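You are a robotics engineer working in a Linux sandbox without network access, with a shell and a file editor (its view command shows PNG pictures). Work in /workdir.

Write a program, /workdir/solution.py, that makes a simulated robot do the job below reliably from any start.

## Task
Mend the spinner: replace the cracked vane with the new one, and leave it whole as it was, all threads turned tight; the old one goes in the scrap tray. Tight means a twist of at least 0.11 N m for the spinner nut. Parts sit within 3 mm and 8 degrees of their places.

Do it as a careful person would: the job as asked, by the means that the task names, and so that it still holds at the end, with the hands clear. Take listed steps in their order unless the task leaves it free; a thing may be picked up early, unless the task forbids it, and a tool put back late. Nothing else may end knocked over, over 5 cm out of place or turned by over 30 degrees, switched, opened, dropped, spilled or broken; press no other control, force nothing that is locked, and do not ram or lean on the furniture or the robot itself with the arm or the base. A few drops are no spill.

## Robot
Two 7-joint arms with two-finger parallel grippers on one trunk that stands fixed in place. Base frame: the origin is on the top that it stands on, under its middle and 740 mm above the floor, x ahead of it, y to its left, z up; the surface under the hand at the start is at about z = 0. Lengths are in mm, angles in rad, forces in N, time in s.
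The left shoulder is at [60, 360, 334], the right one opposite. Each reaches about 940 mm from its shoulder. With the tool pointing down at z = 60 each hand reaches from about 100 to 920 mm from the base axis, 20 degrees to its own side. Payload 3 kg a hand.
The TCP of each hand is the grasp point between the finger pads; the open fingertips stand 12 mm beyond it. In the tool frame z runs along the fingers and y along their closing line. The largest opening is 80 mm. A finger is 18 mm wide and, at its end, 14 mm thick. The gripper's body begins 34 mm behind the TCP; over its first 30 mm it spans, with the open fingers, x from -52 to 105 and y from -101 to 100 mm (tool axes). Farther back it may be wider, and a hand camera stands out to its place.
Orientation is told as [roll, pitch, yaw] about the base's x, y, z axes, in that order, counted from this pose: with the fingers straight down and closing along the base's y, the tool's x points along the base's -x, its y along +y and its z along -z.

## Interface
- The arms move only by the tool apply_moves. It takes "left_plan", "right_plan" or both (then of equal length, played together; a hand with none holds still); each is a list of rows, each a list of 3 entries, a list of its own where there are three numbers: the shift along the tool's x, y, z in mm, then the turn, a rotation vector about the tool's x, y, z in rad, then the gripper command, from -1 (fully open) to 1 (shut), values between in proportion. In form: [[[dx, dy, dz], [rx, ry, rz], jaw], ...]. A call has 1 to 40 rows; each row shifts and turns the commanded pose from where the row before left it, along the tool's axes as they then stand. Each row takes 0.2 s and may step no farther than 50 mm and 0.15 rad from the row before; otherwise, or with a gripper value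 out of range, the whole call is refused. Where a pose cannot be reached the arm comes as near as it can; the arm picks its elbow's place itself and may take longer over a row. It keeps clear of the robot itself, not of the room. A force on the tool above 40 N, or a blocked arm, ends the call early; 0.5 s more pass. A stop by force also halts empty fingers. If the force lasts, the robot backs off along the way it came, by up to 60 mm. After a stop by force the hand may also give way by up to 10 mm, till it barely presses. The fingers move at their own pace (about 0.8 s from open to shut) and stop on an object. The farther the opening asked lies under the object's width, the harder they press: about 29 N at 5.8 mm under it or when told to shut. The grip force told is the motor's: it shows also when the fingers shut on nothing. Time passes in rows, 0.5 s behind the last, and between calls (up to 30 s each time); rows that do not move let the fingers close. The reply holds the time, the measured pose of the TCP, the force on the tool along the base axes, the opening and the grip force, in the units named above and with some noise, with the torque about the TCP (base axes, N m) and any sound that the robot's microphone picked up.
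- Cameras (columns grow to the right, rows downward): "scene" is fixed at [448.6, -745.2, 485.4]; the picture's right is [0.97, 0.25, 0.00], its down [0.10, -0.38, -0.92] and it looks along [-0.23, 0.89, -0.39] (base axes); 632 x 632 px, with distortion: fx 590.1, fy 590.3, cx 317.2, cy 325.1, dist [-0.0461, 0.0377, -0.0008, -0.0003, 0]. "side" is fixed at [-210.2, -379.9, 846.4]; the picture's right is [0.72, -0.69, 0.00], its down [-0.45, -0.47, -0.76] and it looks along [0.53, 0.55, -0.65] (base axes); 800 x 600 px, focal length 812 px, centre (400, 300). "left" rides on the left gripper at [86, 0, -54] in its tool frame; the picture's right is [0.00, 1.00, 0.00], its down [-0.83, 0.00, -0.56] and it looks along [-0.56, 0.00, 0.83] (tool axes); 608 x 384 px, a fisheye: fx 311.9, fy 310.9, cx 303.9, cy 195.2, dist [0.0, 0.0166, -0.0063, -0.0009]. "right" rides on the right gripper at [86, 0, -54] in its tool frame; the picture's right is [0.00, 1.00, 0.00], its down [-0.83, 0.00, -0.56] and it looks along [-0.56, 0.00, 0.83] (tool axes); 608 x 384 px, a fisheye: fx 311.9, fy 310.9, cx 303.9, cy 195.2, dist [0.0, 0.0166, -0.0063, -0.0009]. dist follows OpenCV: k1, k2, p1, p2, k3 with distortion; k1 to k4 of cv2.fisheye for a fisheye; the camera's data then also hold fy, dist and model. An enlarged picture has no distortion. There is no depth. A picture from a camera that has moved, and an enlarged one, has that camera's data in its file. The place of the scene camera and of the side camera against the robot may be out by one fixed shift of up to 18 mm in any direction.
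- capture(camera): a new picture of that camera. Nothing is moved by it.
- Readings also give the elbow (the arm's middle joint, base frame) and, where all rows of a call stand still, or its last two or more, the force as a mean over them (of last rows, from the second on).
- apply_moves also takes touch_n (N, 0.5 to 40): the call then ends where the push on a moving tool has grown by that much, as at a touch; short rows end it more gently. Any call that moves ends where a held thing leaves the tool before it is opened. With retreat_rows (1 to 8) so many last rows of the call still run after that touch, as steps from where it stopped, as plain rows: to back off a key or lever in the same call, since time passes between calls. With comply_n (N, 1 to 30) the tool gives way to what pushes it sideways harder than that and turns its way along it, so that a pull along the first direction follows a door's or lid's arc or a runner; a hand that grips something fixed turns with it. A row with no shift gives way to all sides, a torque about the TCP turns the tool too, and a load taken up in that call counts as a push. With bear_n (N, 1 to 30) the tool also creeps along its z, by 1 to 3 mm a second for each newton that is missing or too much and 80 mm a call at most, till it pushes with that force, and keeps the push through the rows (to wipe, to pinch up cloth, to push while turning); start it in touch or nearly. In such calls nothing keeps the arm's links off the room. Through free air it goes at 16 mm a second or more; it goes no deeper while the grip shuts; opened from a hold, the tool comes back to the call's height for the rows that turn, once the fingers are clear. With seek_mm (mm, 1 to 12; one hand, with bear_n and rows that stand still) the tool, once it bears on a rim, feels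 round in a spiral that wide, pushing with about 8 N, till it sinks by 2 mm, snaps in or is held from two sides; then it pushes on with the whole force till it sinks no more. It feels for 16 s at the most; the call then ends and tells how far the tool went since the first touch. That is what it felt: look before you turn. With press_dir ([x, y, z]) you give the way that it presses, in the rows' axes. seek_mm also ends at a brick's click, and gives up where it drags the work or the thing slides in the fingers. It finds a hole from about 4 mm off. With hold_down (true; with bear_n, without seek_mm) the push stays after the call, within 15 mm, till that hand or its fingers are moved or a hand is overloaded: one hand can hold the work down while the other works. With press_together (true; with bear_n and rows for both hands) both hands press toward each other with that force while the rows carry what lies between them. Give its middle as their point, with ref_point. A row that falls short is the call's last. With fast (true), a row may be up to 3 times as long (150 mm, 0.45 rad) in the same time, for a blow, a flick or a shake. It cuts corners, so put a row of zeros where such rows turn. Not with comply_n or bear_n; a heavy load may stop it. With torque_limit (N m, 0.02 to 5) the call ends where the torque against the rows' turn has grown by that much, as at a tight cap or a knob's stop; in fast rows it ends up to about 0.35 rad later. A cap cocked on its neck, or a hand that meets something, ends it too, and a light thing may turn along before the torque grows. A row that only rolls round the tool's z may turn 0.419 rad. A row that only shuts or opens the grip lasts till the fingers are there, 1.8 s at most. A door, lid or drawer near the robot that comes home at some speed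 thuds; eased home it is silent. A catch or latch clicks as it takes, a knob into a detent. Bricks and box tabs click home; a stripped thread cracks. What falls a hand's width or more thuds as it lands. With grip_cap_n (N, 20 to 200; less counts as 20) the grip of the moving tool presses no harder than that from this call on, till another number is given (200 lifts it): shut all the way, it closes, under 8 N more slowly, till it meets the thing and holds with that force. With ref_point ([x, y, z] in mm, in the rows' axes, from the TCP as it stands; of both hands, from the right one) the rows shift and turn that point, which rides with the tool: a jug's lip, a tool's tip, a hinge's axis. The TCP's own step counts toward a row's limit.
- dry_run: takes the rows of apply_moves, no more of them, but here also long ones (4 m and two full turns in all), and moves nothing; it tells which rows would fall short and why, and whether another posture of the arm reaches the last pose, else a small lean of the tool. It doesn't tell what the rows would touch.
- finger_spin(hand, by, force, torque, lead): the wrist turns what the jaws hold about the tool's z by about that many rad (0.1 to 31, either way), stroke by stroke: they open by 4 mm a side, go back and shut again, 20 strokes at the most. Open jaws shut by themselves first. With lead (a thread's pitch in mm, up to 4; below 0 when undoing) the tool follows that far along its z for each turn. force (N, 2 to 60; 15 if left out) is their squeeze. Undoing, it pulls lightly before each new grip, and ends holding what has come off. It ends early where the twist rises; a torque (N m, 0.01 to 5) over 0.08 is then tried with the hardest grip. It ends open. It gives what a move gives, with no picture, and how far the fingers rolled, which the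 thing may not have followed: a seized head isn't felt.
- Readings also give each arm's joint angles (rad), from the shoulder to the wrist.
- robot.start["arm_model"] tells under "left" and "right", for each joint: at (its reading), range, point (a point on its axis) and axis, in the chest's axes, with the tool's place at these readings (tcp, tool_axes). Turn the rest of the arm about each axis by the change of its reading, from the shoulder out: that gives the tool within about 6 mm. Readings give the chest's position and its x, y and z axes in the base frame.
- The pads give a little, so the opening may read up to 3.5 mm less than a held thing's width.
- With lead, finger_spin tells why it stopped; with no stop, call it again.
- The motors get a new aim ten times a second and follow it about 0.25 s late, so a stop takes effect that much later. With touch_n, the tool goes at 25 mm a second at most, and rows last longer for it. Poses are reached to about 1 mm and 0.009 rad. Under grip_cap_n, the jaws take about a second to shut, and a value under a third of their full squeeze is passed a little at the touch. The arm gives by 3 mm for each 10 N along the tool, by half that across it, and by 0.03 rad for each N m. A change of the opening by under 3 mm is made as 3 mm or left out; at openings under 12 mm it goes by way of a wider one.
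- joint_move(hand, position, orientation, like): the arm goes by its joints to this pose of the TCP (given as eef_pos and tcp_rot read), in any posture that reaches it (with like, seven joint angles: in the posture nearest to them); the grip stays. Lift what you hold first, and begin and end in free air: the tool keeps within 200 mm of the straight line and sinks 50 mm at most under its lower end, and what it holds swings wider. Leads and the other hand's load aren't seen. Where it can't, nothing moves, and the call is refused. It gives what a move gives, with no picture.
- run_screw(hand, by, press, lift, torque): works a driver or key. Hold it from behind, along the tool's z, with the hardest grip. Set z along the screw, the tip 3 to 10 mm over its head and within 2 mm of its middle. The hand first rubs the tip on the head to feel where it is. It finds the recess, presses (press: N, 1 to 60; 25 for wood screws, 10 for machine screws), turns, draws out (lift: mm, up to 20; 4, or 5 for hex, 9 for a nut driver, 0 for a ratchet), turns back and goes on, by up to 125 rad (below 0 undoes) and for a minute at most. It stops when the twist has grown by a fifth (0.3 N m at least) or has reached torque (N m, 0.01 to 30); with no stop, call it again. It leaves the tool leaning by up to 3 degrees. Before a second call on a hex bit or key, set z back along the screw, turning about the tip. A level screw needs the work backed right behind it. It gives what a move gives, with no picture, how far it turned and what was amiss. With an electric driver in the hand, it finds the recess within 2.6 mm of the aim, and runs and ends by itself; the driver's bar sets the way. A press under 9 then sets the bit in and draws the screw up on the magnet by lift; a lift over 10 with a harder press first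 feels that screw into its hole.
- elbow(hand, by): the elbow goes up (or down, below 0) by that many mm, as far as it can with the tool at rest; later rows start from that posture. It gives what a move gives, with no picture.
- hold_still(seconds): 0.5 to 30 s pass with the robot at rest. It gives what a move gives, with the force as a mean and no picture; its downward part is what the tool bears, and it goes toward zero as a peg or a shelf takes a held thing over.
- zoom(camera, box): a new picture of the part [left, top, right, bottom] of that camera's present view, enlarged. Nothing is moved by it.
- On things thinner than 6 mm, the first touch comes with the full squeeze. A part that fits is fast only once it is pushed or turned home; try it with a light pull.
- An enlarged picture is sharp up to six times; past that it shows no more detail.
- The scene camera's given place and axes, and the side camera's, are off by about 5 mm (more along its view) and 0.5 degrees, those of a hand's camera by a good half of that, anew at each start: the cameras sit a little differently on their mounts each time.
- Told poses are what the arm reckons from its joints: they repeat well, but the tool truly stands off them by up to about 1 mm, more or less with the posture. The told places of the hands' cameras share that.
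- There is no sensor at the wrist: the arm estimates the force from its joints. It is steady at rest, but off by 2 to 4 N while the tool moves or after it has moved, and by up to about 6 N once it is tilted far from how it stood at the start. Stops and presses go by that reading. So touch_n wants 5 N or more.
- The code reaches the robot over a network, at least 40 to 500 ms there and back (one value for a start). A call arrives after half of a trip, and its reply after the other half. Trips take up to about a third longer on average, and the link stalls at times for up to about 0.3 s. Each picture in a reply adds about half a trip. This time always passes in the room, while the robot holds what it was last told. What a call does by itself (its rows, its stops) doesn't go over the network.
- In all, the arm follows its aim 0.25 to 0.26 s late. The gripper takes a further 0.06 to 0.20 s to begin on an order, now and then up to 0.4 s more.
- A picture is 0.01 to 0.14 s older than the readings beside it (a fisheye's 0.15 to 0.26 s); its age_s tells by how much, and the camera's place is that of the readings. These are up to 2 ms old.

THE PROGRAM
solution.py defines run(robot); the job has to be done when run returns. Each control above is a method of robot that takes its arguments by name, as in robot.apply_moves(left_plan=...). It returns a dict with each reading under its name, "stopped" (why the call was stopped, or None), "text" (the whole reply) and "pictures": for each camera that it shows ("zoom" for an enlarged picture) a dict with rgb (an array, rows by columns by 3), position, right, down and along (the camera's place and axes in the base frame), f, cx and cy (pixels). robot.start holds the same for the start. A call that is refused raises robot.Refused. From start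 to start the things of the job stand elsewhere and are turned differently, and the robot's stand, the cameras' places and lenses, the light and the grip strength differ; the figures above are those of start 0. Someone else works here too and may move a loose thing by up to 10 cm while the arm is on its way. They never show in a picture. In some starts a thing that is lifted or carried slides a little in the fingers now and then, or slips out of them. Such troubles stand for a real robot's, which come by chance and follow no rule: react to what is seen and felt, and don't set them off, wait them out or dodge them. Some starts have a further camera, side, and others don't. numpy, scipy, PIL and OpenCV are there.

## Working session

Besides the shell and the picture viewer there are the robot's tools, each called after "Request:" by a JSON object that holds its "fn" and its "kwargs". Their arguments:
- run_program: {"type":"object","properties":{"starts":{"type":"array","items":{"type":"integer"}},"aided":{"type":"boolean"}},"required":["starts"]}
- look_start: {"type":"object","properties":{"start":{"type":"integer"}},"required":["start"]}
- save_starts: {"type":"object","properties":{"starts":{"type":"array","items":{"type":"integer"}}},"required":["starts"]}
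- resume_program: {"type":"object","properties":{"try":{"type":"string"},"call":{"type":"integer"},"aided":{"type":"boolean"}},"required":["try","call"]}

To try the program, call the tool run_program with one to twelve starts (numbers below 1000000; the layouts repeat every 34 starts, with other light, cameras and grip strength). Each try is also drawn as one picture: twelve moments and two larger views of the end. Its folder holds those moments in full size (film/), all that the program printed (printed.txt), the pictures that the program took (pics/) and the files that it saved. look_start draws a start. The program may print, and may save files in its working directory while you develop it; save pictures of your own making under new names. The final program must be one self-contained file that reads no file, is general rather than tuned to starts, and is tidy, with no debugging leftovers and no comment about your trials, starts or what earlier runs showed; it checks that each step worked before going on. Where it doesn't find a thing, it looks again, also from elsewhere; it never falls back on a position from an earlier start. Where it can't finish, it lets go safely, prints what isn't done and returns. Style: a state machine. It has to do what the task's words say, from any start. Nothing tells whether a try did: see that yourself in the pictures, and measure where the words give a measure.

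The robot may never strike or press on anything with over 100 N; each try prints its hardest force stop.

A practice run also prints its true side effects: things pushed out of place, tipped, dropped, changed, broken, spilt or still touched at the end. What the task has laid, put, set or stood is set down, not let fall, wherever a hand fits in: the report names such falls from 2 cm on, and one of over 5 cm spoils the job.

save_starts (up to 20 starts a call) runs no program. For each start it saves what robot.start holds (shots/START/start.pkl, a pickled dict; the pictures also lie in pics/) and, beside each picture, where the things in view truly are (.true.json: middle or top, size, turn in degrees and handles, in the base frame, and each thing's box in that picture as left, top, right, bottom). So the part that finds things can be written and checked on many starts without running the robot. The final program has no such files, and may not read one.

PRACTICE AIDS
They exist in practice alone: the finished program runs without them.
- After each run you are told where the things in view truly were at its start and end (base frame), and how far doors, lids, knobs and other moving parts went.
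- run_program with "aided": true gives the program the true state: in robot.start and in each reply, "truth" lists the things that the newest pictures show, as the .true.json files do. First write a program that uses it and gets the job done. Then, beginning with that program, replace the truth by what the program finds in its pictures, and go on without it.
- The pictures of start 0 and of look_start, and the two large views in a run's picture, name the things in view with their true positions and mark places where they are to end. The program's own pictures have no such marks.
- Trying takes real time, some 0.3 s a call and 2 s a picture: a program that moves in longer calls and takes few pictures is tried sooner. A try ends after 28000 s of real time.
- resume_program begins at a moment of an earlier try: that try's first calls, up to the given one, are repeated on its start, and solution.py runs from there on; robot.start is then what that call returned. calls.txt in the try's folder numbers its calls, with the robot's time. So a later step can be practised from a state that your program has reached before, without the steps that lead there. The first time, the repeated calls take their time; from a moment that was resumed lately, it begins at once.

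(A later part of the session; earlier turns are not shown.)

```bash
cd /workdir && cat src/d_scene.py
```

```text
# ---------------------------------------------------------------- the things on the bench

BENCH_MIDDLE, BENCH_BACK = np.array([330.0, 40.0, 0.0]), np.array([480.0, 40.0, 0.0])
BENCH_TILES = [np.array([x, y, 0.0]) for y in (40, 340, -260, -520) for x in (240, 480)]


class Thing:
    """Something to be found by its shape and hue; it may be turned by `sweep` degrees either way."""

    def __init__(self, name, shape, hue=None, least=0.2, grain=2, sweep=0):
        self.name, self.shape, self.hue = name, shape, hue
        self.least, self.grain, self.sweep = least, grain, sweep
        self.faintest = 0.0  # the colour score that it is granted in any case
        self.pose = frame(BENCH_MIDDLE)
        self.score = 0.0  # how well it was seen, 0 while it is missing
        self.looks = 0  # how many looks have been spent on finding it

    @property
    def place(self):
        return self.pose[:3, 3]

    def angles(self, sweep, step):
        return np.arange(-sweep, sweep + 0.1, step) if self.sweep else [0]

    def rating(self, pose, colour, share):
        """The score of a sighting, 0 if too poor; less is asked of one that bears out the booked place."""
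        expected = colour > 0.15 and norm(pose[:3, 3] - self.place) < 12
        score = share * max(colour, self.faintest)
        return score if score > self.least * (0.6 if expected else 1) else 0.0

    def match(self, view, centre, span):
        """The best pose for it within `span` of the centre, and its score."""
        poses = spun(frame(centre, self.pose[:3, :3]), self.angles(self.sweep, 6))
        found = [view.search(self.shape, self.hue, spun(pose, self.angles(6, 1.5)), 20, self.grain / 2)[0]
                 for _, pose in view.search(self.shape, self.hue, poses, span, self.grain, 3)]
        colour, pose = max(found, key=lambda pair: pair[0])
        slack = (5, 5, 0, 0, 0, 0.05 if self.sweep else 0)
        pose, share = view.refine(self.shape, pose, slack, self.grain * np.array([2, 1.25, 1, 0.75]))
        return pose, self.rating(pose, colour, share)


class Part(Thing):
    """A part that goes on the rod at the height `seat`; the hand leans by `tilt` there to stay clear of the rod."""

    def __init__(self, name, shape, hue, seat, tilt, figure=None):
        super().__init__(name, shape, hue)
        self.seat, self.tilt, self.figure = seat, rad(tilt), figure
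        self.bladed, self.reversible = shape is VANE, shape is not NUT and not figure
        self.hub = shape.solids[0]
        self.width, self.height = 2 * self.hub.radius, self.hub.top
        self.faintest = 0.35 * (hue in (BLACK, WHITE))  # in shade or on the foot these hardly stand out
        self.zoom = 85 if self.bladed else 30
        self.pose = frame(BENCH_MIDDLE + seat * UP)
        self.settled = True  # false after a fall, and while it is in doubt whether it sits right (the nut: tight)
        self.tumbled = False  # true while it is in doubt which way up it stands
        self.haunts = []  # the places from which it has been picked up

    # -- poses

    def middle(self, pose=None):
        return carry(self.pose if pose is None else pose, self.height / 2 * UP)

    def lowest(self, pose):
        return carry(pose, self.shape.skin)[:, 2].min()

    def rested(self, pose, place):
        """The pose shifted so that the part lies on that place."""
        return frame(place - (*self.middle(pose)[:2], self.lowest(pose))) @ pose

    def rests(self, place):
        """All the poses in which it can lie on that place, in groups that differ in their heading only."""
        for lean, slope in RESTS[self.shape]:
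            pose = self.rested(turned((0, rad(slope), 0)) @ turned((rad(lean), 0, 0)), place)
            yaws = np.arange(0, 180, 4) if self.bladed else np.arange(0, 360, 15) if lean % 180 else [0]
            yield [turn @ pose for turn in turns(place, UP, yaws)]

    # -- seeing

    def candidates(self, view, centre, span):
        """The places within `span` of the centre where, by its colour, its middle may be."""
        poses = [pose for group in list(self.rests(centre))[:1 + self.bladed] for pose in group[::3]]
        return [self.middle(pose) for score, pose in view.search(self.shape, self.hue, poses, span, 2, 5) if score > 0.15]

    def locate(self, view, groups):
        """Its exact pose, within some 10 mm of one in these groups, and its score."""
        if self.bladed:
            guesses = [view.search(VANE, self.hue, group, 25, 1)[0] for group in groups]
            slack, reaches = (4, 4, 4, 0.2, 0.1, 0.1), (5, 4, 3, 3, 2, 2, 1.5, 1, 0.7, 0.5, 0.4)
        else:
            moves = shifts((9, 9, 0), 0.7)
            guesses = [view.try_moves(self.shape, pose, moves, 0.7) for group in groups for pose in group]
            slack, reaches = (1.5, 1.5, 1.5, 0.08, 0.08, 0), (1.5, 1.2, 1, 0.7, 0.5, 0.4, 0.3)
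        guesses.sort(key=lambda guess: -guess[0])
        fits = [view.refine(self.shape, pose, slack, reaches) for _, pose in guesses[:4]]
        pose, share = max(fits, key=lambda fit: fit[1])
        colour, _ = view.search(self.shape, self.hue, [pose], 1, 1)[0]
        pose = self.oriented(view, pose)
        return pose, self.rating(pose, colour, share)

    def oriented(self, view, pose):
        """Of the poses that show the same outline, the one that fits its figures or else its booked pose."""
        if self.shape is not NUT and self.reading(view, pose) + 0.01 * pose[:3, 2] @ self.pose[:3, 2] < 0:
            pose = upended(pose, self.height)
        spin = yaw_of(inv(pose) @ self.pose)
        return pose @ turned(UP * (np.pi * round(spin / np.pi) if self.bladed else spin))

    def reading(self, view, pose):
        """Above 0 if the figures on its paddles read upright in that pose, below 0 if upside down, else 0."""
        if not self.figure:
            return 0.0
        line = np.int32(8 * (np.array(self.figure) * (4, -4) + (19, 26)))
        glyph = np.float32(cv2.polylines(np.zeros((53, 39), np.uint8), [line], False, 255, 8, cv2.LINE_AA, 3))
        face = np.sign(carry(inv(pose), view.eye)[1])
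        across, down = np.meshgrid(*[np.arange(-8, 8.1, 0.25)] * 2)
        verdict = 0.0
        for side in SIDES:
            points = np.dstack([52 * side - face * across, 0 * across + 1.6 * face, 20 - down])
            patch = view.sample(view.log, view.pixels(carry(pose, points))).sum(-1)
            fits = [cv2.matchTemplate(patch, way, cv2.TM_CCOEFF_NORMED).max() for way in (glyph, cv2.flip(glyph, -1))]
            verdict += (fits[0] - fits[1]) * (max(fits) > 0.7)
        return verdict

    # -- holding

    def suits_rod(self, hold):
        return lean(hold, self.tilt) < rad(7 if self.tilt else 16)

    def pinches(self, pose):
        """The ways to close the fingers on it: each a point of its own, the tool's yaw, the width and a cost."""
        rise, middle = pose[2, 2], self.height / 2 * UP
        ends, paddles = [(middle + self.hub.bottom / 2 * UP, 0)], []
        if self.bladed:
            ends = [(self.height * UP, 0)] * int(rise > -0.5) + [(0 * UP, 24)] * int(rise < 0.5)
            paddles = [point for point in middle + [(-52, 0, 0), (52, 0, 0)] if carry(pose, point)[2] > self.lowest(pose) + 6]
        for turn in rad(np.arange(0, 360, 10)):
            if abs(rise) > 0.99:
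                skew = wrap(turn - np.pi / 2, np.pi) * self.bladed
                spans = [(point, self.width, cost + (skew / 0.7) ** 2) for point, cost in ends if abs(skew) < 0.9]
                yaw = yaw_of(pose) + turn
            else:
                along, across = np.abs([np.cos(turn), np.sin(turn)])
                if along > across:
                    spans = [(point, self.width * along + min(self.height, 19) * across, cost) for point, cost in ends]
                else:
                    spans = [(middle, self.width * along + self.height * across, 0)] * int(abs(rise) < 0.25)
                    spans += [(point, 38, 8) for point in paddles]
                spans = [(point, width, cost + 50 * along * across) for point, width, cost in spans
                         if not self.bladed or along * across < 0.35]
                yaw = np.arctan2(pose[1, 2], pose[0, 2]) + turn
            yield from ((point, yaw, width, cost) for point, width, cost in spans)

    def holds(self, tilts, offsets=(0,)):
        """The ways to take it: each the part's pose, a hold, the width between the fingers and a cost.

        A hold costs more if the part has to be taken again, and more still if it cannot be stood up with it."""
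        poses = [self.pose, upended(self.pose, self.height)]
        for pose in [pose for pose in poses if pose[2, 2] > -0.5] if self.reversible else poses[:1]:
            for (point, yaw, width, cost), tilt, offset in itertools.product(self.pinches(pose), tilts, offsets):
                sin, cos, place = np.sin(tilt), np.cos(tilt), carry(pose, point)
                place[2] = max(place[2] - 2 + 4.2 * abs(sin), self.lowest(pose) + FINGER_ROOM * cos + 9.9 * abs(sin))
                hold = inv(tool_pose([*place + (offset * cos + 2.8 * sin) * heading(yaw), yaw, tilt])) @ pose
                best = np.clip(upright_tilt(hold), rad(-30), rad(70 if self.bladed else 50))
                extra = 2 * abs(offset) + 6 * (not self.suits_rod(hold)) + 15 * lean(hold, best)
                gap = gripper(round(width) + PLAY).distance(carry(hold, self.shape.skin)).min()
                if gap > -1.5:
                    yield pose, hold, width, cost + extra + 4 * max(0, 1.5 - gap) ** 2


class Scene:
    """What is known about the things and how far the job has come."""

    def __init__(self):
        self.leaflet = Thing("leaflet", LEAFLET)
        self.board = Thing("vane board", BOARD, WOOD, 0.2, grain=4, sweep=90)
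        self.tray = Thing("scrap tray", TRAY, SHADE, 0.15, grain=3, sweep=90)
        self.foot = Thing("spinner", FOOT, BLACK, 0.15, grain=4)
        self.red = Part("red vane", VANE, RED, 42, 45)
        self.cracked = Part("cracked vane", VANE, BLUE, 96, 45)
        self.new = Part("new vane", VANE, BLUE, 96, 45, THREE)
        self.spacer = Part("spacer", SPACER, WHITE, 136, 45)
        self.green = Part("green vane", VANE, GREEN, 150, 45, FIVE)
        self.washer = Part("washer", WASHER, BLACK, 190, 0)
        self.nut = Part("nut", NUT, BRASS, NUT_SEAT, 0)
        self.order = [self.red, self.new, self.spacer, self.green, self.washer, self.nut]
        self.stack = [self.cracked if part is self.new else part for part in self.order]
        self.loose = [self.new]

    # -- progress

    def missing(self):
        return next((thing for thing in (self.foot, self.board, self.tray, *self.loose) if not thing.score), None)

    def scrapped(self):
        vane = self.cracked
        return vane in self.loose and vane.settled and vane.score and self.in_tray(carry(vane.pose, VANE.skin)).all()

    def next_part(self):
        """The part to be moved next, or None if all are where they belong."""
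        if any(part is not wanted or not part.settled for part, wanted in zip(self.stack, self.order)):
            return self.stack[-1]
        if not self.scrapped():
            return self.cracked
        return self.order[len(self.stack)] if len(self.stack) < len(self.order) else None

    def undone(self):
        tasks = [] if self.scrapped() else ["the cracked vane is not in the scrap tray"]
        return tasks + [f"the {part.name} is not {'screwed tight' if part is self.nut else 'in its place'}"
                        for part in self.order if part not in self.stack or not part.settled]

    def take(self, part):
        """Book that a part is neither on the rod nor on the bench."""
        self.stack = [other for other in self.stack if other is not part]
        self.loose = [other for other in self.loose if other is not part]

    def put_on_rod(self, part, settled):
        self.take(part)
        part.pose, part.settled, part.tumbled = self.seat(part), settled, False
        self.stack.append(part)

    def put_down(self, part, pose):
        self.take(part)
        part.pose, part.settled = pose, True
        self.loose.append(part)

    def lose(self, part, place):
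        """Book that a part has fallen from somewhere above that place."""
        self.put_down(part, frame(self.on_ground(place)))
        part.score, part.settled, part.tumbled = 0.0, False, bool(part.figure)

    # -- places

    def over_rod(self, place, within=20):
        return norm((place - self.foot.place)[:2]) < within and place[2] > 35

    def seat(self, part):
        """The pose in which a part comes to rest when it is let go on the rod."""
        return self.foot.pose @ frame(UP * (NUT_FREE if part is self.nut else part.seat))

    def place_spinner(self, pose):
        pose = turned(yaw_of(pose) * UP, pose[:3, 3] * (1, 1, 0))
        for part in self.stack:
            part.pose = pose @ inv(self.foot.pose) @ part.pose
        self.foot.pose = pose

    def ground(self, points, margin=0):
        """The height of what lies under these points: the bench, the board, the tray's floor or the foot."""
        low = points * (1, 1, 0) + UP
        decks = BOARD.at(self.board.pose), TRAY_FLOOR.at(self.tray.pose), FOOT.at(self.foot.pose)
        return np.max([deck.skin[:, 2].max() * (deck.distance(low) < margin) for deck in decks], 0)

    def on_ground(self, place):
        return np.r_[place[:2], self.ground(place)]

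    def in_tray(self, points):
        return (np.abs(carry(inv(self.tray.pose), points)[..., :2]) < (96, 76)).all(-1)

    def neighbours(self, part, place, within):
        """The other loose parts that lie so near to that place, the nearest first."""
        gaps = {other: norm(other.middle() - place) for other in self.loose if other is not part and other.score}
        return sorted((other for other in gaps if gaps[other] < within), key=gaps.get)

    def goals(self, part):
        """The poses in which a part may end, each with a cost: a vane's paddles had better not change sides."""
        if part is self.cracked:
            return [(pose, 0) for pose in spun(frame(4 * UP) @ self.tray.pose, (-40, 0, 40, 140, 180, 220))]
        if part.bladed:
            return list(zip(spun(self.seat(part), (0, 180)), (0, 5)))
        return [(pose, 0) for pose in spun(self.seat(part), np.arange(0, 360, 10))]

    def furniture(self):
        return WALLS + (LEAFLET_STAND.at(self.leaflet.pose) if self.leaflet.score else BACK_STRIP)

    def mast(self):
        """The rod with what is on it; it reaches down to the bench, as the hand comes from above."""
        top = max(part.seat + part.height for part in self.stack if part.bladed)
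        hubs = Tube(14, 0, self.stack[-1].seat + self.stack[-1].height)
        return Shape(Tube(5, 0, TIP_HEIGHT), hubs, Box((-71, 71), (-3, 3), (0, top))).at(self.foot.pose)

    def obstacles(self, part, at_rod=False):
        shape = self.furniture() + PEGS.at(self.board.pose) + TRAY.at(self.tray.pose)
        if not at_rod:
            shape += self.mast()
        return sum((other.shape.at(other.pose) for other in self.loose if other is not part and other.score), shape)

    def free_spots(self, part):
        """Level places with room round them, off the ways along which the other parts are carried; each with a cost."""
        spots = lattice((175, 375, 0), 25) + (375, 75, 0)
        spots[:, 2] = self.ground(spots)
        level = np.ptp(self.ground(spots[:, None] + lattice((25, 25, 0), 25)), axis=1) == 0
        room, open_air = [(shape + TRUNK).distance(spots + 15 * UP) for shape in (self.obstacles(part), self.furniture())]
        ways = (spots - self.foot.place)[:, :2]
        lengths = norm(ways, axis=1)
        costs = (6 * np.maximum(0, 1 - room / 100) ** 2 + 10 * np.maximum(0, 1 - open_air / 150) ** 2
                 + 30 * np.maximum(0, 1 - lengths / 170) ** 2 + lengths / 80)
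        for haunt in part.haunts:
            costs += 6 * np.maximum(0, 1 - norm(spots - haunt, axis=1) / 150)
        for other in (self.tray, *self.neighbours(part, self.foot.place, np.inf)):
            way = (other.place - self.foot.place)[:2]
            apart = np.arccos(np.clip(ways @ way / (lengths * norm(way) + 1), -1, 1))
            costs += 1.5 * np.maximum(0, 1 - apart / 0.45)
        free = level & (room > 30) & ~self.in_tray(spots)
        return [(spots[i], costs[i]) for i in np.argsort(costs) if free[i]]

    # -- seeing

    def masked(self, view, thing):
        """The view without what could be mistaken for that thing."""
        view = copy.copy(view)
        view.clear = view.clear.copy()
        view.hide(TRUNK)
        others = [self.leaflet, *self.loose] + [self.foot] * (thing is self.tray)
        for other in others:
            if other.score and other is not thing:
                view.hide(other.shape, other.pose)
        if self.foot.score and thing is not self.foot:
            for other in self.stack:
                view.hide(other.shape, other.pose)
        return view

    def seek(self, thing, view, centre, span):
        """Look for a large thing within `span` of the centre, and book it if it shows better than before."""
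        pose, score = thing.match(self.masked(view, thing), centre * (1, 1, 0), span)
        if score > thing.score and thing is self.foot:
            self.place_spinner(pose)
            self.align_spinner(view)
        elif score > thing.score:
            thing.pose = pose
        thing.score = max(score, thing.score)

    def find_leaflet(self, view):
        """The leaflet hardly differs from the bench in colour, so it is sought by its edges alone."""
        view, moves = self.masked(view, self.leaflet), shifts((100, 160, 0), 5)
        found = [view.try_moves(LEAFLET, pose, moves, 5) for pose in spun(frame(BENCH_BACK), np.arange(-18, 19, 2))]
        pose, share = view.refine(LEAFLET, max(found, key=lambda pair: pair[0])[1], (5, 5, 0, 0, 0, 0.05), (8, 5, 4, 3))
        if share > 0.48:
            self.leaflet.pose, self.leaflet.score = pose, share

    def identify(self, part, view, groups):
        """Look for a loose part near the poses in these groups, and book it if it shows better than before."""
        pose, score = part.locate(self.masked(view, part), groups)
        middle, axis = part.middle(pose), pose[:3, 2]
        if score <= part.score or any(other.hue == part.hue for other in self.neighbours(part, middle, 25)):
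            return
        if abs(axis[2]) > 0.95:
            pose = turned(np.cross(axis, np.sign(axis[2]) * UP), middle) @ frame(-middle) @ pose
        ray, rise = middle - view.eye, self.ground(middle) - part.lowest(pose)
        if abs(rise) < 5 or not part.bladed:
            pose = frame(ray * rise / ray[2]) @ pose
        part.pose, part.score = pose, score

    def align_spinner(self, view):
        """Book the spinner's place and heading; tells whether it was seen near its booked place."""
        parts = [part for part in self.stack if part.settled]
        vane = [part for part in parts if part.bladed][-1]
        _, pose = view.search(VANE, vane.hue, spun(self.seat(vane), np.arange(-90, 90, 2)), 10, 1)[0]
        shape = sum((part.shape.at(frame(part.seat * UP)) for part in parts), FOOT)
        pose = view.best_of(shape, frame(self.foot.place, pose[:3, :3]), shifts((10, 10, 0), 0.75), 0.75)
        pose, share = view.refine(shape, pose, (2, 2, 0, 0, 0, 0.03), (1.4, 1, 0.7, 0.5))
        if share > 0.45:
            self.place_spinner(pose)
        return share > 0.45

    def skew(self, vane, view):
        """By how much a vane on the rod is seen to be turned from the spinner's heading; None if it is not there."""
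        seat = self.seat(vane)
        colour, pose = view.search(VANE, vane.hue, spun(seat, np.arange(-90, 90, 2)), 4, 0.5)[0]
        pose, share = view.refine(VANE, pose, (1, 1, 0, 0, 0, 0.03))
        return wrap(yaw_of(pose) - yaw_of(seat), np.pi) if colour > 0.2 and share > 0.3 else None

    def find_tip(self, view, from_above):
        """Book the rod's place more exactly from its tip, if that shows well."""
        pose, top = self.foot.pose, self.stack[-1]
        if from_above:
            pose = view.best_of(TIP_FACE, pose, shifts((3.5, 3.5, 0), 0.25), 0.25, 0.4)
            pose, share = view.refine(TIP_FACE, pose, (1, 1, 0, 0, 0, 0), (0.3, 0.25, 0.2), 0.3)
        else:
            shape = TIP + Shape(top.hub).at(frame(top.place[2] * UP))
            pose = view.best_of(shape, pose, shifts((5, 5, 0), 0.3), 0.3)
            pose, share = view.refine(shape, pose, (1, 1, 0, 0, 0, 0), (0.5, 0.4, 0.3, 0.25))
            if top is not self.nut:
                pose = view.best_of(TIP, pose, shifts((1.2, 1.2, 0), 0.15), 0.2)
                pose, _ = view.refine(TIP, pose, (1, 1, 0, 0, 0, 0), (0.3, 0.25, 0.2))
        if share > 0.4 and norm(pose[:3, 3] - self.foot.place) < 3:
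            self.place_spinner(pose)
```

```bash
cd /workdir && cat src/e_hand.py
```

```text
# ---------------------------------------------------------------- arms and hands

class Arm:
    """One arm: keeps track of its commanded pose and turns stances into rows."""

    def __init__(self, robot, name):
        self.robot, self.name = robot, name
        self.side = 1 if name == "left" else -1
        self.shoulder = np.array([60.0, 360.0 * self.side, 334.0])
        self.jaw = -1.0
        self.shunned = []  # stances that have been tried in vain
        self.adopt(robot.start)

    def read(self, key):
        return np.array(self.reply[f"{self.name}_{key}"], float)

    @property
    def tool(self):
        roll, tilt, yaw = self.read("tcp_rot")
        return tool_pose([*self.read("eef_pos"), yaw, tilt], roll)

    def adopt(self, reply):
        """Take the measured pose as the commanded one, as the robot does after a stop."""
        self.reply = reply
        self.aim = self.tool
        _, self.tilt, yaw = self.read("tcp_rot")
        guess = self.bearing(self.read("eef_pos")) + self.side * self.read("joint angles")[6]
        self.yaw = guess + wrap(yaw - guess)

    @property
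    def stance(self):
        return np.r_[self.aim[:3, 3], self.yaw, self.tilt]

    def bearing(self, place):
        return np.arctan2(place[1] - self.shoulder[1], place[0] - self.shoulder[0])

    def mid_yaw(self, place):
        """The yaw at which the wrist is in the middle of its range."""
        return self.bearing(place) - self.side * np.pi / 4

    def stance_for(self, pose, hold):
        """The stance that brings a part, held so, to that pose."""
        axes = (pose @ inv(hold))[:3, :3]
        yaw, tilt = np.arctan2(-axes[0, 1], axes[1, 1]), np.arctan2(axes[2, 0], -axes[2, 2])
        place = pose[:3, 3] - carry(tool_pose([0, 0, 0, yaw, tilt]), hold[:3, 3])
        return np.r_[place, self.mid_yaw(place) + wrap(yaw - self.mid_yaw(place)), tilt]

    def strain(self, stance):
        """How awkward a stance is for this arm; endless where the arm would have to twist itself."""
        reach = wrist_place(stance) - self.shoulder
        turn, swing = stance[3] - self.mid_yaw(stance), self.side * (stance[3] - self.bearing(stance))
        if norm(reach[:2]) < 240 or abs(turn) > 2.45:
            return np.inf
        inward, cramped = max(0, -np.sin(stance[4]) * np.cos(swing)), max(0, 300 - norm(reach[:2]))
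        mishaps = sum(alike(stance, other, 30) for other in self.shunned)
        return (((norm(reach) - 500) / 130) ** 2 + (turn / 2) ** 4 + (inward / 0.25) ** 2 + cramped
                + (np.sin(stance[4]) * (swing - 0.35) / 0.6) ** 2 + 3 * mishaps ** 2)

    def forearm(self, stance):
        """The room that the forearm's end takes up; it bulges toward the other arm."""
        wrist = wrist_place(stance)
        pose = turned(self.bearing(wrist) * UP, wrist)
        bulge = Box((-165, -30), (0, -132 * self.side), (-55, 55), pose)
        return Shape(Box((-150, 0), (-65, 65), (-55, 55), pose), bulge)

    @property
    def twisted(self):
        return np.abs(self.read("joint angles")[[2, 4]]).max() > 1.4

    def row(self, shift=(0, 0, 0), turn=(0, 0, 0)):
        """One row, rounded as the robot rounds it, and booked."""
        shift, turn = np.round(shift, 1), np.round(turn, 3)
        self.aim = self.aim @ turned(turn, shift)
        return [shift.tolist(), turn.tolist(), self.jaw]

    def rows_to(self, stance, step=40.0, swing=0.125):
        gap = stance - self.stance
        count = int(np.ceil(max(norm(gap[:3]) / step, norm(gap[3:]) / swing) - 0.004))
        rows = []
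        for between in np.linspace(self.stance, stance, count + 1)[1:]:
            move = inv(self.aim) @ tool_pose(between)
            turn = Rotation.from_matrix(move[:3, :3]).as_rotvec()
            rows.append(self.row(move[:3, 3], turn / max(1, norm(turn) / (1.16 * swing))))
        self.yaw, self.tilt = stance[3:]
        return rows

    def rows_over(self, stance, step=40.0, swing=0.125):
        """Rows that rise, cross over and sink to the stance; a short way is crossed lower down."""
        start = self.stance
        height = max(start[2], stance[2]) if alike(at_height(start, stance[2]), stance, 40) else SAFE_HEIGHT
        corners = [at_height(end, max(end[2], height)) for end in (start, stance)]
        if height == SAFE_HEIGHT and min(WALLS.distance(wrist_place(way)) for way in np.linspace(*corners, 9)) < 55:
            corners[1:1] = [np.r_[corner[:4], 0] for corner in corners]  # by a wall the hand crosses upright
        return [row for corner in (*corners, stance) for row in self.rows_to(corner, step, swing)]

    def rows_turning(self, angle, lead=0.0, step=0.418):
        """Rows that turn the upright tool about the vertical and follow a thread of that lead."""
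        count = int(np.ceil(abs(angle) / step))
        heights = self.aim[2, 3] + np.linspace(0, lead * angle / (2 * np.pi), count + 1)[1:]
        self.yaw += round(angle / count, 3) * count
        return [self.row((0, 0, self.aim[2, 3] - z), (0, 0, -angle / count)) for z in heights]

    def rows_gripping(self, opening):
        self.jaw = float(np.clip(1 - opening / 40, -1, 1))
        return [self.row()]

    def reaches(self, stances):
        ghost = copy.copy(self)
        rows = [row for stance in stances for row in ghost.rows_over(stance, 200, 0.6)] or [ghost.row()]
        return "every row is in reach" in self.robot.dry_run(**{self.name + "_plan": rows})["text"]

    def play(self, rows, **options):
        """Run rows; tells why they were stopped, if they were."""
        for first in range(0, len(rows), 40):
            self.reply = self.robot.apply_moves(**{self.name + "_plan": rows[first:first + 40]}, **options)
            if self.reply["stopped"]:
                self.adopt(self.reply)
                return self.reply["stopped"]
        return None

    def move(self, rows, **options):
        """Run rows through free air and check that they have arrived. Tells by how much they missed."""
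        stopped = self.play(rows, **options)
        error = inv(self.aim) @ self.tool
        shift, turn = error[:3, 3], Rotation.from_matrix(error[:3, :3]).as_rotvec()
        if stopped or norm(shift) > 6 or norm(turn) > 0.05:
            self.adopt(self.reply)
            raise Trouble(stopped or f"the {self.name} arm fell short")
        self.aim = self.aim @ turned(turn / 2, shift / 2)
        return norm(shift)

    def travel(self, stance):
        """Go to a stance, gently with a load, and come to rest there so that a picture can be taken."""
        self.move(self.rows_over(stance, 26 if self.jaw == 1 else 40) + [self.row()])

    def settle(self, stance):
        """Go a short way to a stance as exactly as the arm can."""
        for _ in range(3):
            if self.move(self.rows_to(stance, 15)) < 0.6:
                break

    def rise(self, height):
        self.travel(at_height(self.stance, max(height, self.stance[2])))

    def rest(self):
        """Go out of the way, and into a plain posture."""
        place = [400, 400 * self.side, 400]
        stopped = self.play(self.rows_to(at_height(self.stance, max(340, self.stance[2]))))
        if stopped:
            raise Trouble(stopped)
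        try:
            self.adopt(self.robot.joint_move(hand=self.name, position=place, orientation=[0, 0.52, 0], like=REST_JOINTS))
        except self.robot.Refused:
            self.travel(np.r_[place, 0, 0.52])


class Hand(Arm):
    """An arm with its camera and the part that it carries."""

    def __init__(self, robot, name):
        super().__init__(robot, name)
        self.lens = View(robot.start["pictures"][name])
        self.mount = inv(self.tool) @ camera_pose(self.lens.pic)
        self.offset = np.zeros(3)  # from the camera's told place to its true one, in its own frame
        self.calibrated = False
        self.part = self.hold = None
        self.width = 70.0  # of what the fingers hold or are about to hold

    def calibrate(self):
        """Find the camera's true place on the hand from where it sees the wide open finger pads."""
        view = View(self.robot.capture(camera=self.name)["pictures"][self.name])
        tool = self.tool_in(view)
        pads = view.best_of(PAD_EDGES, tool, shifts((12, 9, 12), 1, tool[:3, :3]), 1, 0.5)
        pads, share = view.refine(PAD_EDGES, pads, (3, 3, 3, 0, 0, 0), (1, 0.6, 0.4), 0.4)
        self.calibrated = share > 0.65
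        if self.calibrated:
            self.offset = (tool - pads)[:3, 3] @ camera_pose(view.pic)[:3, :3]
            self.mount = self.mount @ frame(self.offset)

    def tool_in(self, view):
        return camera_pose(view.pic) @ inv(self.mount)

    def picture(self, centre=None, half=0):
        """The camera's whole view, or enlarged the part of it that reaches `half` mm round the centre."""
        if centre is None:
            pic = self.robot.capture(camera=self.name)["pictures"][self.name]
        else:
            local = carry(inv(self.tool @ self.mount), centre)
            corner = self.lens.clear.shape[::-1]
            pixel = np.clip(self.lens.pixels(carry(camera_pose(self.lens.pic), local)), 0, corner)
            size = max(50, self.lens.pic["f"] * np.arctan(half / norm(local)))
            box = np.clip([pixel - size, pixel + size], 0, corner).astype(int)
            pic = self.robot.zoom(camera=self.name, box=box.ravel().tolist())["pictures"]["zoom"]
        view = View(dict(pic, position=carry(camera_pose(pic), self.offset)))
        view.hide(gripper(float(self.read("opening"))), self.tool_in(view))
        return view

    def look(self, centre=None, half=0):
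        """A picture of what lies beyond the hand and its load."""
        view = self.picture(centre, half)
        if self.part:
            view.hide(self.part.shape, self.tool_in(view) @ self.hold)
        return view

    def inspect(self, part):
        """Measure how a part lies between the fingers; tells whether it was seen well."""
        view = self.picture(carry(self.load, part.height * UP), part.zoom)
        tool = self.tool_in(view)
        slides = shifts((7, 0.8, 7), 0.4, tool[:3, :3])
        pose = view.best_of(HUB_TOP if part.bladed else part.shape, tool @ self.hold, slides, 0.4)
        if part.bladed:
            top = carry(pose, part.height * UP)
            pitches, spins = turns(top, tool[:3, 1], np.r_[-15:16:1.5]), turns(top, pose[:3, 2], np.r_[-15:16])
            pose = view.best_of(part.shape, pose, [pitch @ spin for pitch in pitches for spin in spins], 0.6)
        pose, share = view.refine(part.shape, pose, (2, 2, 2, 0.05, 0.05, 0.05 * part.bladed))
        if share > 0.5:
            self.hold = inv(tool) @ pose
        return share > 0.5

    def height_of(self, part):
        """How high a part between the fingers is seen to stand; as booked if it cannot be made out."""
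        self.hold = inv(self.tool) @ part.pose
        self.inspect(part)
        return self.load[2, 3]

    @property
    def load(self):
        """The pose of the part in the fingers."""
        return self.tool @ self.hold

    def feels(self):
        return -3.5 < self.read("opening") - self.width < 1.5

    def play(self, rows, **options):
        stopped = super().play(rows, **options)
        if self.part and not self.feels():
            raise Trouble(f"the {self.part.name} slipped out of the fingers")
        return stopped

    def lower(self, pose, step, touch):
        """Lower the load to a pose, or till it meets something; tells how far above the pose it has stopped."""
        stance = self.stance_for(pose, self.hold)
        if not self.play(self.rows_to(at_height(stance, stance[2] + 3), step), touch_n=touch):
            self.play(self.rows_to(at_height(stance, stance[2] - 0.5), 2))
        return self.stance[2] - stance[2]

    def let_go(self):
        self.part = None
        self.play(self.rows_gripping(self.width + PLAY))

    def viewpoint(self, stance, rod):
        """The stance near that one from which the rod's tip is seen best."""
        if stance[4] < rad(20):
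            return np.r_[rod[:2], 255, stance[3:]]
        eye = carry(tool_pose([0, 0, 0, *stance[3:]]), self.mount[:3, 3])
        return np.r_[(rod - eye + 7 * heading(stance[3]))[:2], 273, stance[3:]]

    def lookouts(self, place):
        """Options for stances high up from which the camera looks at that place."""
        for tilt in rad([10, 34]):
            eye = tool_pose([0, 0, SAFE_HEIGHT, 0, tilt]) @ self.mount
            spot = frame(eye[:3, 3] - eye[:3, 2] * eye[2, 3] / eye[2, 2])
            for pose in spun(frame(place * (1, 1, 0)), np.arange(0, 360, 30)):
                yield Option(self, self.mount @ inv(eye) @ spot, [pose])


class Option:
    """One way to have a part at a pose, and later at a goal: the hand, its hold, and its stances there."""

    def __init__(self, hand, hold, poses, cost=0.0, width=None):
        self.hand, self.hold, self.poses, self.width = hand, hold, poses, width or hand.width
        self.stances = [hand.stance_for(pose, hold) for pose in poses]
        self.pose, self.stance = poses[0], self.stances[0]
        self.cost = cost + sum(map(hand.strain, self.stances))
```

```bash
cd /workdir && cat src/f_job.py
```

```text
# ---------------------------------------------------------------- the job

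class Job:
    """The state machine: each state does one step, checks it and returns the next state."""

    MOST_STEPS, MOST_TROUBLES = 300, 20

    def __init__(self, robot):
        self.robot, self.scene = robot, Scene()
        self.left, self.right = self.hands = Hand(robot, "left"), Hand(robot, "right")
        self.hand, self.part, self.option = self.left, self.scene.nut, None
        self.checked = False

    def run(self):
        state, troubles = self.calibrate, 0
        for _ in range(self.MOST_STEPS):
            try:
                state = state()
            except (Trouble, self.robot.Refused) as trouble:
                print(f"{state.__name__}: {trouble}")
                troubles += 1
                state = self.recover if troubles < self.MOST_TROUBLES else None
            if state is None:
                break
        self.finish()

    # -- getting to know the bench

    def calibrate(self):
        for hand in self.hands:
            if not hand.calibrated:
                hand.calibrate()
            if not hand.calibrated:
                hand.play(hand.rows_gripping(80))
                hand.rest()
                hand.calibrate()
        return self.survey

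    def survey(self):
        scene = self.scene
        self.use(self.right)
        for tilt in (15, 7, 22):
            if not scene.leaflet.score:
                self.hand.travel(np.r_[BENCH_MIDDLE[:2], 400, 0, rad(tilt)])
                scene.find_leaflet(self.hand.look())
        self.hand.travel(np.r_[BENCH_MIDDLE[:2], 400, 0, rad(34)])
        view = self.hand.look()
        for thing in (scene.board, scene.foot, scene.tray):
            scene.seek(thing, view, BENCH_MIDDLE, 400)
        scene.new.pose = frame(scene.board.place, scene.foot.pose[:3, :3])
        return self.choose

    def search(self):
        """Look for what is missing: from here, from round its last place, then all over the bench."""
        scene, thing = self.scene, self.scene.missing()
        places = [thing.place] * 4 + BENCH_TILES * 2
        thing.looks += 1
        if thing.looks > len(places):
            print(f"The {thing.name} is nowhere to be seen.")
            return None
        place = scene.on_ground(places[thing.looks - 1])
        if thing.looks > 1:
            hands = [self.hand] if self.hand.part else self.hands
            if not self.plan([option for hand in hands for option in hand.lookouts(place)]):
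                return self.search
            self.hand.shunned.append(self.option.stance)
            self.hand.travel(self.option.stance)
        view = self.hand.look()
        if not isinstance(thing, Part):
            scene.seek(thing, view, place, 170)
            return self.choose
        for middle in thing.candidates(scene.masked(view, thing), place, 170):
            middle += (middle - view.eye) * (scene.ground(middle) - place[2]) / (middle - view.eye)[2]
            if thing.score < 0.45:
                scene.identify(thing, self.hand.look(middle, thing.zoom), thing.rests(scene.on_ground(middle)))
        return self.choose

    def choose(self):
        if self.scene.missing():
            return self.search
        if self.hand.part:
            return self.deliver
        if not self.scene.next_part():
            return None if self.checked else self.check
        self.checked = False
        self.part = self.scene.next_part()
        return self.read if self.part.tumbled else self.approach

    # -- picking up

    def read(self):
        """Look at a vane that has fallen from the side, where its figures tell which way up it is."""
        part = self.part
        part.tumbled = False
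        if self.plan([Option(hand, hold, [frame(60 * UP) @ pose], cost)
                      for pose, hold, _, cost in part.holds(rad([0, 15])) for hand in self.hands]):
            self.hand.travel(self.option.stance)
            self.look_at(part)
        return self.choose

    def approach(self):
        """Choose how to take the part, or else one that lies in the way; hover by it and see that it is there."""
        scene, wanted = self.scene, self.part
        on_rod = wanted in scene.stack
        for self.part in [wanted] + scene.neighbours(wanted, wanted.middle(), 0 if on_rod else 130):
            if self.plan(self.pickups(self.part)):
                break
        else:
            wanted.score, wanted.settled = 0.0, wanted.settled or not on_rod
            raise Trouble(f"no hand can get at the {wanted.name}")
        hand, part, stance = self.hand, self.part, self.option.stance
        hand.hold, hand.width, part.pose = self.option.hold, self.option.width, self.option.pose
        hand.let_go()
        if on_rod:
            return self.grasp if self.sight_spinner(stance) else self.choose
        hand.travel(at_height(stance, stance[2] + 50))
        score = part.score
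        if self.look_at(part) < 6:
            return self.grasp
        if part.score < score:  # it shows badly from here
            hand.shunned.append(stance)
        return self.choose

    def grasp(self):
        scene, hand, part = self.scene, self.hand, self.part
        on_rod = part in scene.stack
        stance = hand.stance_for(part.pose, hand.hold)
        hand.settle(at_height(stance, hand.stance[2]))
        hand.move(hand.rows_to(stance, 12), touch_n=12)
        if not on_rod:
            moved = self.look_at(part, [spun(part.pose, np.arange(-6, 7, 3) if part.bladed else [0])])
            if part.score and moved > 6:
                raise Trouble(f"the {part.name} is not between the fingers")
            hand.settle(hand.stance_for(part.pose, hand.hold))
        hand.play(hand.rows_gripping(0))
        if not on_rod:  # a part that is taken askew may turn square to the fingers
            hand.width = np.clip(hand.read("opening") + 1, min(part.width, part.height), hand.width)
            part.haunts.append(part.middle())
        if not hand.feels():
            if on_rod and not part.settled:
                scene.lose(part, part.place)
            raise Trouble(f"the fingers did not close on the {part.name}")
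        if on_rod and part is scene.nut and part.place[2] < NUT_FREE:
            return self.unscrew
        scene.take(part)
        hand.part, part.looks = part, 0
        return self.lift

    def unscrew(self):
        scene, hand, nut = self.scene, self.hand, self.scene.nut
        nut.settled = False
        hand.play(hand.rows_turning(0.24, LEAD, 0.03))
        self.wind(2 * np.pi * (NUT_FREE - nut.place[2]) / LEAD + 9)
        nut.pose[2, 3] = hand.height_of(nut)
        if nut.place[2] < NUT_FREE - 2.5:
            raise Trouble("the nut is still on the thread")
        scene.take(nut)
        hand.part = nut
        return self.lift

    def lift(self):
        hand = self.hand
        place = hand.load[:3, 3]
        rise = (TIP_HEIGHT + 14 if self.scene.over_rod(place) else 45) - place[2]
        if rise > 1:
            hand.move(hand.rows_to(at_height(hand.stance, hand.stance[2] + rise), 12), touch_n=15)
        return self.choose

    # -- putting down

    def deliver(self):
        """Choose where the load goes: to its goal if its turn has come and the hold allows it."""
        scene, hand, part = self.scene, self.hand, self.part
        if part is not scene.next_part():
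            return self.park
        if part is scene.cracked:
            return self.scrap if self.plan(self.restings([(scene.on_ground(scene.tray.place), 0)])) else self.park
        options = [Option(hand, hand.hold, [goal], cost) for goal, cost in scene.goals(part)]
        return self.fit if part.suits_rod(hand.hold) and self.plan(options) else self.park

    def park(self):
        """Choose a free spot for the load."""
        if not self.plan(self.restings(self.scene.free_spots(self.part)[:120])):
            raise Trouble(f"there is no room to put the {self.part.name} down")
        return self.set_down

    def scrap(self):
        """Hover over the tray and see that it is still there."""
        scene, hand, tray = self.scene, self.hand, self.scene.tray
        hand.travel(at_height(self.option.stance, SAFE_HEIGHT))
        expected, tray.score = tray.place, 0.0
        scene.seek(tray, hand.look(), expected, 120)
        if not tray.score or norm(tray.place - expected) > 12:
            return self.choose
        self.option.pose, tray.looks = frame(tray.place - expected) @ self.option.pose, 0
        return self.set_down

    def set_down(self):
        """Hover with the load, see that it has not swung in the fingers, and lower it."""
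        scene, hand, part, pose = self.scene, self.hand, self.part, self.option.pose
        hand.travel(hand.stance_for(frame(35 * UP) @ pose, hand.hold))
        hand.inspect(part)
        if Rotation.from_matrix((inv(hand.hold) @ self.option.hold)[:3, :3]).magnitude() > rad(8):
            return self.choose
        pose = part.rested(hand.load, np.r_[part.middle(hand.load)[:2], part.lowest(pose)])
        if hand.lower(pose, 8, 10) > 15:
            raise Trouble(f"the {part.name} met something on its way down")
        hand.let_go()
        scene.put_down(part, pose)
        hand.rise(hand.stance[2] + 50)
        self.look_at(part)
        return self.choose

    def fit(self):
        """Thread the load onto the rod and lower it to its seat."""
        scene, hand, part = self.scene, self.hand, self.part
        if not self.sight_spinner(self.option.stance):
            return self.choose
        if not (hand.inspect(part) and part.suits_rod(hand.hold)):
            return self.park
        seat, _ = min(scene.goals(part), key=lambda goal: abs(wrap(yaw_of(goal[0]) - yaw_of(self.option.pose))))
        above = hand.stance_for(frame((TIP_HEIGHT + 5 - seat[2, 3]) * UP) @ seat, hand.hold)
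        hand.move(hand.rows_to(at_height(above, hand.stance[2]), 15))
        hand.settle(above)
        step, touch = (4, 9) if part is scene.nut else (12, 12)
        if all(hand.lower(seat, step, touch) > 0 for _ in range(2)):  # it may catch on the rod's shoulder once
            raise Trouble(f"the {part.name} did not slide down the rod")
        hand.let_go()
        scene.put_on_rod(part, settled=part in (scene.spacer, scene.washer))
        if part is scene.nut:
            return self.screw
        hand.rise(255)
        return self.verify if part.bladed else self.choose

    def verify(self):
        """See that the vane just let go of is on the rod and lies in line with those below it."""
        scene, hand, vane = self.scene, self.hand, self.part
        hand.travel(hand.viewpoint(hand.stance, scene.foot.place))
        skew = scene.skew(vane, hand.look())
        if skew is None:
            scene.lose(vane, vane.place)
        else:
            vane.pose, vane.settled = scene.seat(vane) @ turned(skew * UP), abs(skew) < rad(3.5)
        return self.choose

    # -- the nut

    def screw(self):
        """Take the nut afresh, upright and centred, and run it down the thread."""
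        hand, nut = self.hand, self.scene.nut
        hand.settle(np.r_[nut.place + FINGER_ROOM * UP, hand.yaw, 0])
        hand.play(hand.rows_gripping(0))
        self.wind(2 * np.pi * (NUT_SEAT - nut.place[2]) / LEAD)
        return self.tighten

    def tighten(self):
        hand, nut = self.hand, self.scene.nut
        for _ in range(5):
            hand.play(hand.rows_gripping(35) + hand.rows_turning(hand.mid_yaw(nut.place) + 1.2 - hand.yaw))
            hand.adopt(self.robot.finger_spin(hand=hand.name, by=2.5, lead=LEAD, force=20, torque=0.2))
            if "torque asked for" in hand.reply["text"] and any(self.resists() for _ in range(8)):
                break
        else:
            raise Trouble("the nut does not get tight")
        nut.pose[2, 3] = hand.height_of(nut)
        if nut.place[2] > NUT_SEAT + 2.5:
            raise Trouble("the nut binds before it is home")
        nut.settled = True
        hand.rise(255)
        return self.choose

    def check(self):
        """Look the finished work over: the vanes in line, and the cracked one still in the tray."""
        scene, self.checked = self.scene, True
        self.use(self.right)
        hand, rod = self.hand, scene.foot.place
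        yaw = hand.mid_yaw(rod) + wrap(yaw_of(scene.foot.pose) + np.pi / 2 - hand.mid_yaw(rod), np.pi)
        hand.travel(np.r_[rod[:2], 255, yaw, 0])
        view = hand.look()
        red = scene.skew(scene.red, view)
        for vane in (scene.new, scene.green):
            skew = scene.skew(vane, view)
            if red is not None and skew is not None:
                vane.pose, vane.settled = scene.seat(vane) @ turned(skew * UP), abs(skew - red) < rad(6)
        hand.travel(np.r_[scene.tray.place[:2], SAFE_HEIGHT, 0, rad(20)])
        self.look_at(scene.cracked)
        return self.choose

    # -- mishaps and the end

    def recover(self):
        """Find out what the hand still holds, and get it clear."""
        scene, hand, part = self.scene, self.hand, self.part
        if self.option and (not hand.part or hand.feels()):
            hand.shunned.append(self.option.stance)
        if hand.part and hand.feels():
            return self.lift
        threaded = hand.part and scene.over_rod(hand.load[:3, 3], 60) and part.seat > scene.stack[-1].seat
        if threaded:
            scene.put_on_rod(part, settled=False)
        elif hand.part:
            scene.lose(part, hand.load[:3, 3])
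        hand.let_go()
        hand.rise(255 if scene.over_rod(hand.stance[:3]) else 100)
        if threaded and part.bladed:
            return self.verify
        return self.choose if scene.foot.score or scene.foot.looks else self.calibrate

    def finish(self):
        """Put down what is still held, take the hands away and tell what is left undone."""
        for step in (self.lift, lambda: self.park()(), self.unload, self.hand.rest):
            try:
                if self.hand.part or step == self.hand.rest:
                    step()
            except (Trouble, self.robot.Refused) as trouble:
                print(f"finish: {trouble}")
        undone = self.scene.undone()
        print("Not done: " + "; ".join(undone) if undone else "The spinner is mended.")

    def unload(self):
        """Lower the load right here till it bears on something, and let go."""
        hand = self.hand
        hand.part = None
        hand.play(hand.rows_to(at_height(hand.stance, FINGER_ROOM), 12), touch_n=8)
        hand.let_go()

    # -- helpers

    def use(self, hand):
        """Work with that hand from now on, with the other one out of the way."""
        if hand is not self.hand or hand.twisted:
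            self.hand.rest()
        self.hand = hand

    def pickups(self, part):
        """The options for taking a part."""
        ways = ([part.tilt],) if part in self.scene.stack else (rad([-25, -12, 0, 15, 30, 45, 60]), (0, -5, 5))
        goals = [([goal], cost) for goal, cost in self.scene.goals(part)]
        return [Option(hand, hold, [pose, *goal], cost + extra, width)
                for pose, hold, width, cost in part.holds(*ways) for hand in self.hands
                for goal, extra in (goals if part.bladed and part.suits_rod(hold) else [([], 0)])]

    def restings(self, spots):
        """The options for setting the load down on one of these spots, as upright and low as the bench allows."""
        hand, part, options = self.hand, self.part, []
        body = gripper(hand.width + PLAY) + HAND_BODY
        tilts = [np.clip(upright_tilt(hand.hold), rad(low), rad(high)) for low, high in TILT_RANGES]
        for tilt in np.unique(np.round(tilts + [0, hand.tilt], 2)):
            pose = part.rested(tool_pose([0, 0, 0, 0, tilt]) @ hand.hold, 0 * UP)
            drop = max(0, 0.5 - carry(pose @ inv(hand.hold), body.skin)[:, 2].min())
            extra = 15 * lean(hand.hold, tilt) + 0.3 * max(0, part.middle(pose)[2] - part.height / 2) + drop
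            if drop < 8:
                options += [Option(hand, hand.hold, [frame(spot + drop * UP) @ turn @ pose], cost + extra)
                            for turn in turns(0 * UP, UP, np.arange(0, 360, 20)) for spot, cost in spots]
        return options

    def crowding(self, option, stance, obstacles):
        """What it costs that the arm with its load comes near to things in that stance; endless if it meets one."""
        scene, hand, tool = self.scene, option.hand, tool_pose(stance)
        body = (gripper(option.width + PLAY) + HAND_BODY).at(tool)
        if hand.part:
            body += hand.part.shape.at(frame(UP) @ tool @ hand.hold)
        if (body.skin[:, 2] < scene.ground(body.skin)).any() or obstacles.distance(body.skin).min() < 2:
            return np.inf
        gap = min(body.gap(TRUNK), (body + hand.forearm(stance)).gap(obstacles))
        by_ledge = (body.skin[:, 2] < scene.ground(body.skin, margin=5)).any()
        by_rod = stance[4] < -0.1 and stance[2] < 100 and scene.over_rod(wrist_place(stance), 160)
        return 5 * max(0, 1 - gap / 35) ** 2 + 15 * by_ledge + 15 * by_rod if gap > 2 else np.inf

    def plan(self, options):
        """Settle on the cheapest option that leaves the arm room and is within reach; tells if there is one."""
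        scene, self.option, failed = self.scene, None, []
        obstacles = [scene.obstacles(self.part, at_rod) for at_rod in (False, True)]
        queue = sorted((option.cost, i, False) for i, option in enumerate(options) if option.cost < np.inf)[:3000]
        while queue and len(failed) < 40:
            cost, i, has_room = heapq.heappop(queue)
            option = options[i]
            if not has_room:
                cost += max(self.crowding(option, stance, obstacles[int(scene.over_rod(pose[:3, 3]))])
                            for pose, stance in zip(option.poses, option.stances))
                if cost < np.inf:
                    heapq.heappush(queue, (cost, i, True))
            elif not any(option.hand is other.hand and alike(option.stance, other.stance, 60) for other in failed):
                self.use(option.hand)
                if option.hand.reaches(option.stances):
                    self.option = option
                    return True
                failed.append(option)
        return False

    def look_at(self, part, groups=None):
        """Book how a loose part lies, as seen from close by; tells how far that is from how it was booked."""
        scene, booked, part.score = self.scene, part.pose, 0.0
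        scene.identify(part, self.hand.look(part.middle(), part.zoom), groups or part.rests(scene.on_ground(part.middle())))
        return norm(carry(part.pose, part.shape.skin) - carry(booked, part.shape.skin), axis=1).max() if part.score else np.inf

    def sight_spinner(self, stance):
        """Hover by the rod and book its exact place; tells whether it was about where it was expected."""
        scene, hand, foot = self.scene, self.hand, self.scene.foot
        expected = foot.place
        hand.travel(hand.viewpoint(stance, expected))
        if not scene.align_spinner(hand.look()):
            foot.score = 0.0
            raise Trouble("the spinner is not to be seen from here")
        scene.find_tip(hand.look(foot.place + TIP_HEIGHT * UP, 30), from_above=stance[4] >= rad(20))
        foot.looks = 0
        return norm(foot.place - expected) < 8

    def wind(self, angle):
        """Turn the gripped nut by that angle in long strokes of the wrist; above 0 undoes it."""
        hand, nut, way = self.hand, self.scene.nut, np.sign(angle)
        middle = hand.mid_yaw(nut.place)
        while abs(angle) > 0.1:
            rows = []
            if way * (hand.yaw - middle) > 2:
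                rows = hand.rows_gripping(35) + hand.rows_turning(middle - 2.5 * way - hand.yaw) + hand.rows_gripping(0)
            stroke = way * min(abs(angle), 2.5 - way * (hand.yaw - middle))
            stopped = hand.play(rows + hand.rows_turning(stroke, LEAD))
            if stopped or not hand.feels():
                raise Trouble(stopped or "the fingers lost the nut")
            angle -= stroke
            nut.pose[2, 3] = np.clip(nut.place[2] + LEAD * stroke / (2 * np.pi), NUT_SEAT, NUT_FREE)

    def resists(self):
        """Turn the nut on a little; tells whether it took a twist well above what counts as tight."""
        hand = self.hand
        hand.play(hand.rows_gripping(0))
        before = hand.read("moment")[2]
        hand.play(hand.rows_turning(-0.04) + [hand.row()] * 2)
        held = hand.read("moment")[2]
        hand.play(hand.rows_gripping(35))
        return held - hand.read("moment")[2] > 0.16 or held - before > 0.33


def run(robot):
    Job(robot).run()
```

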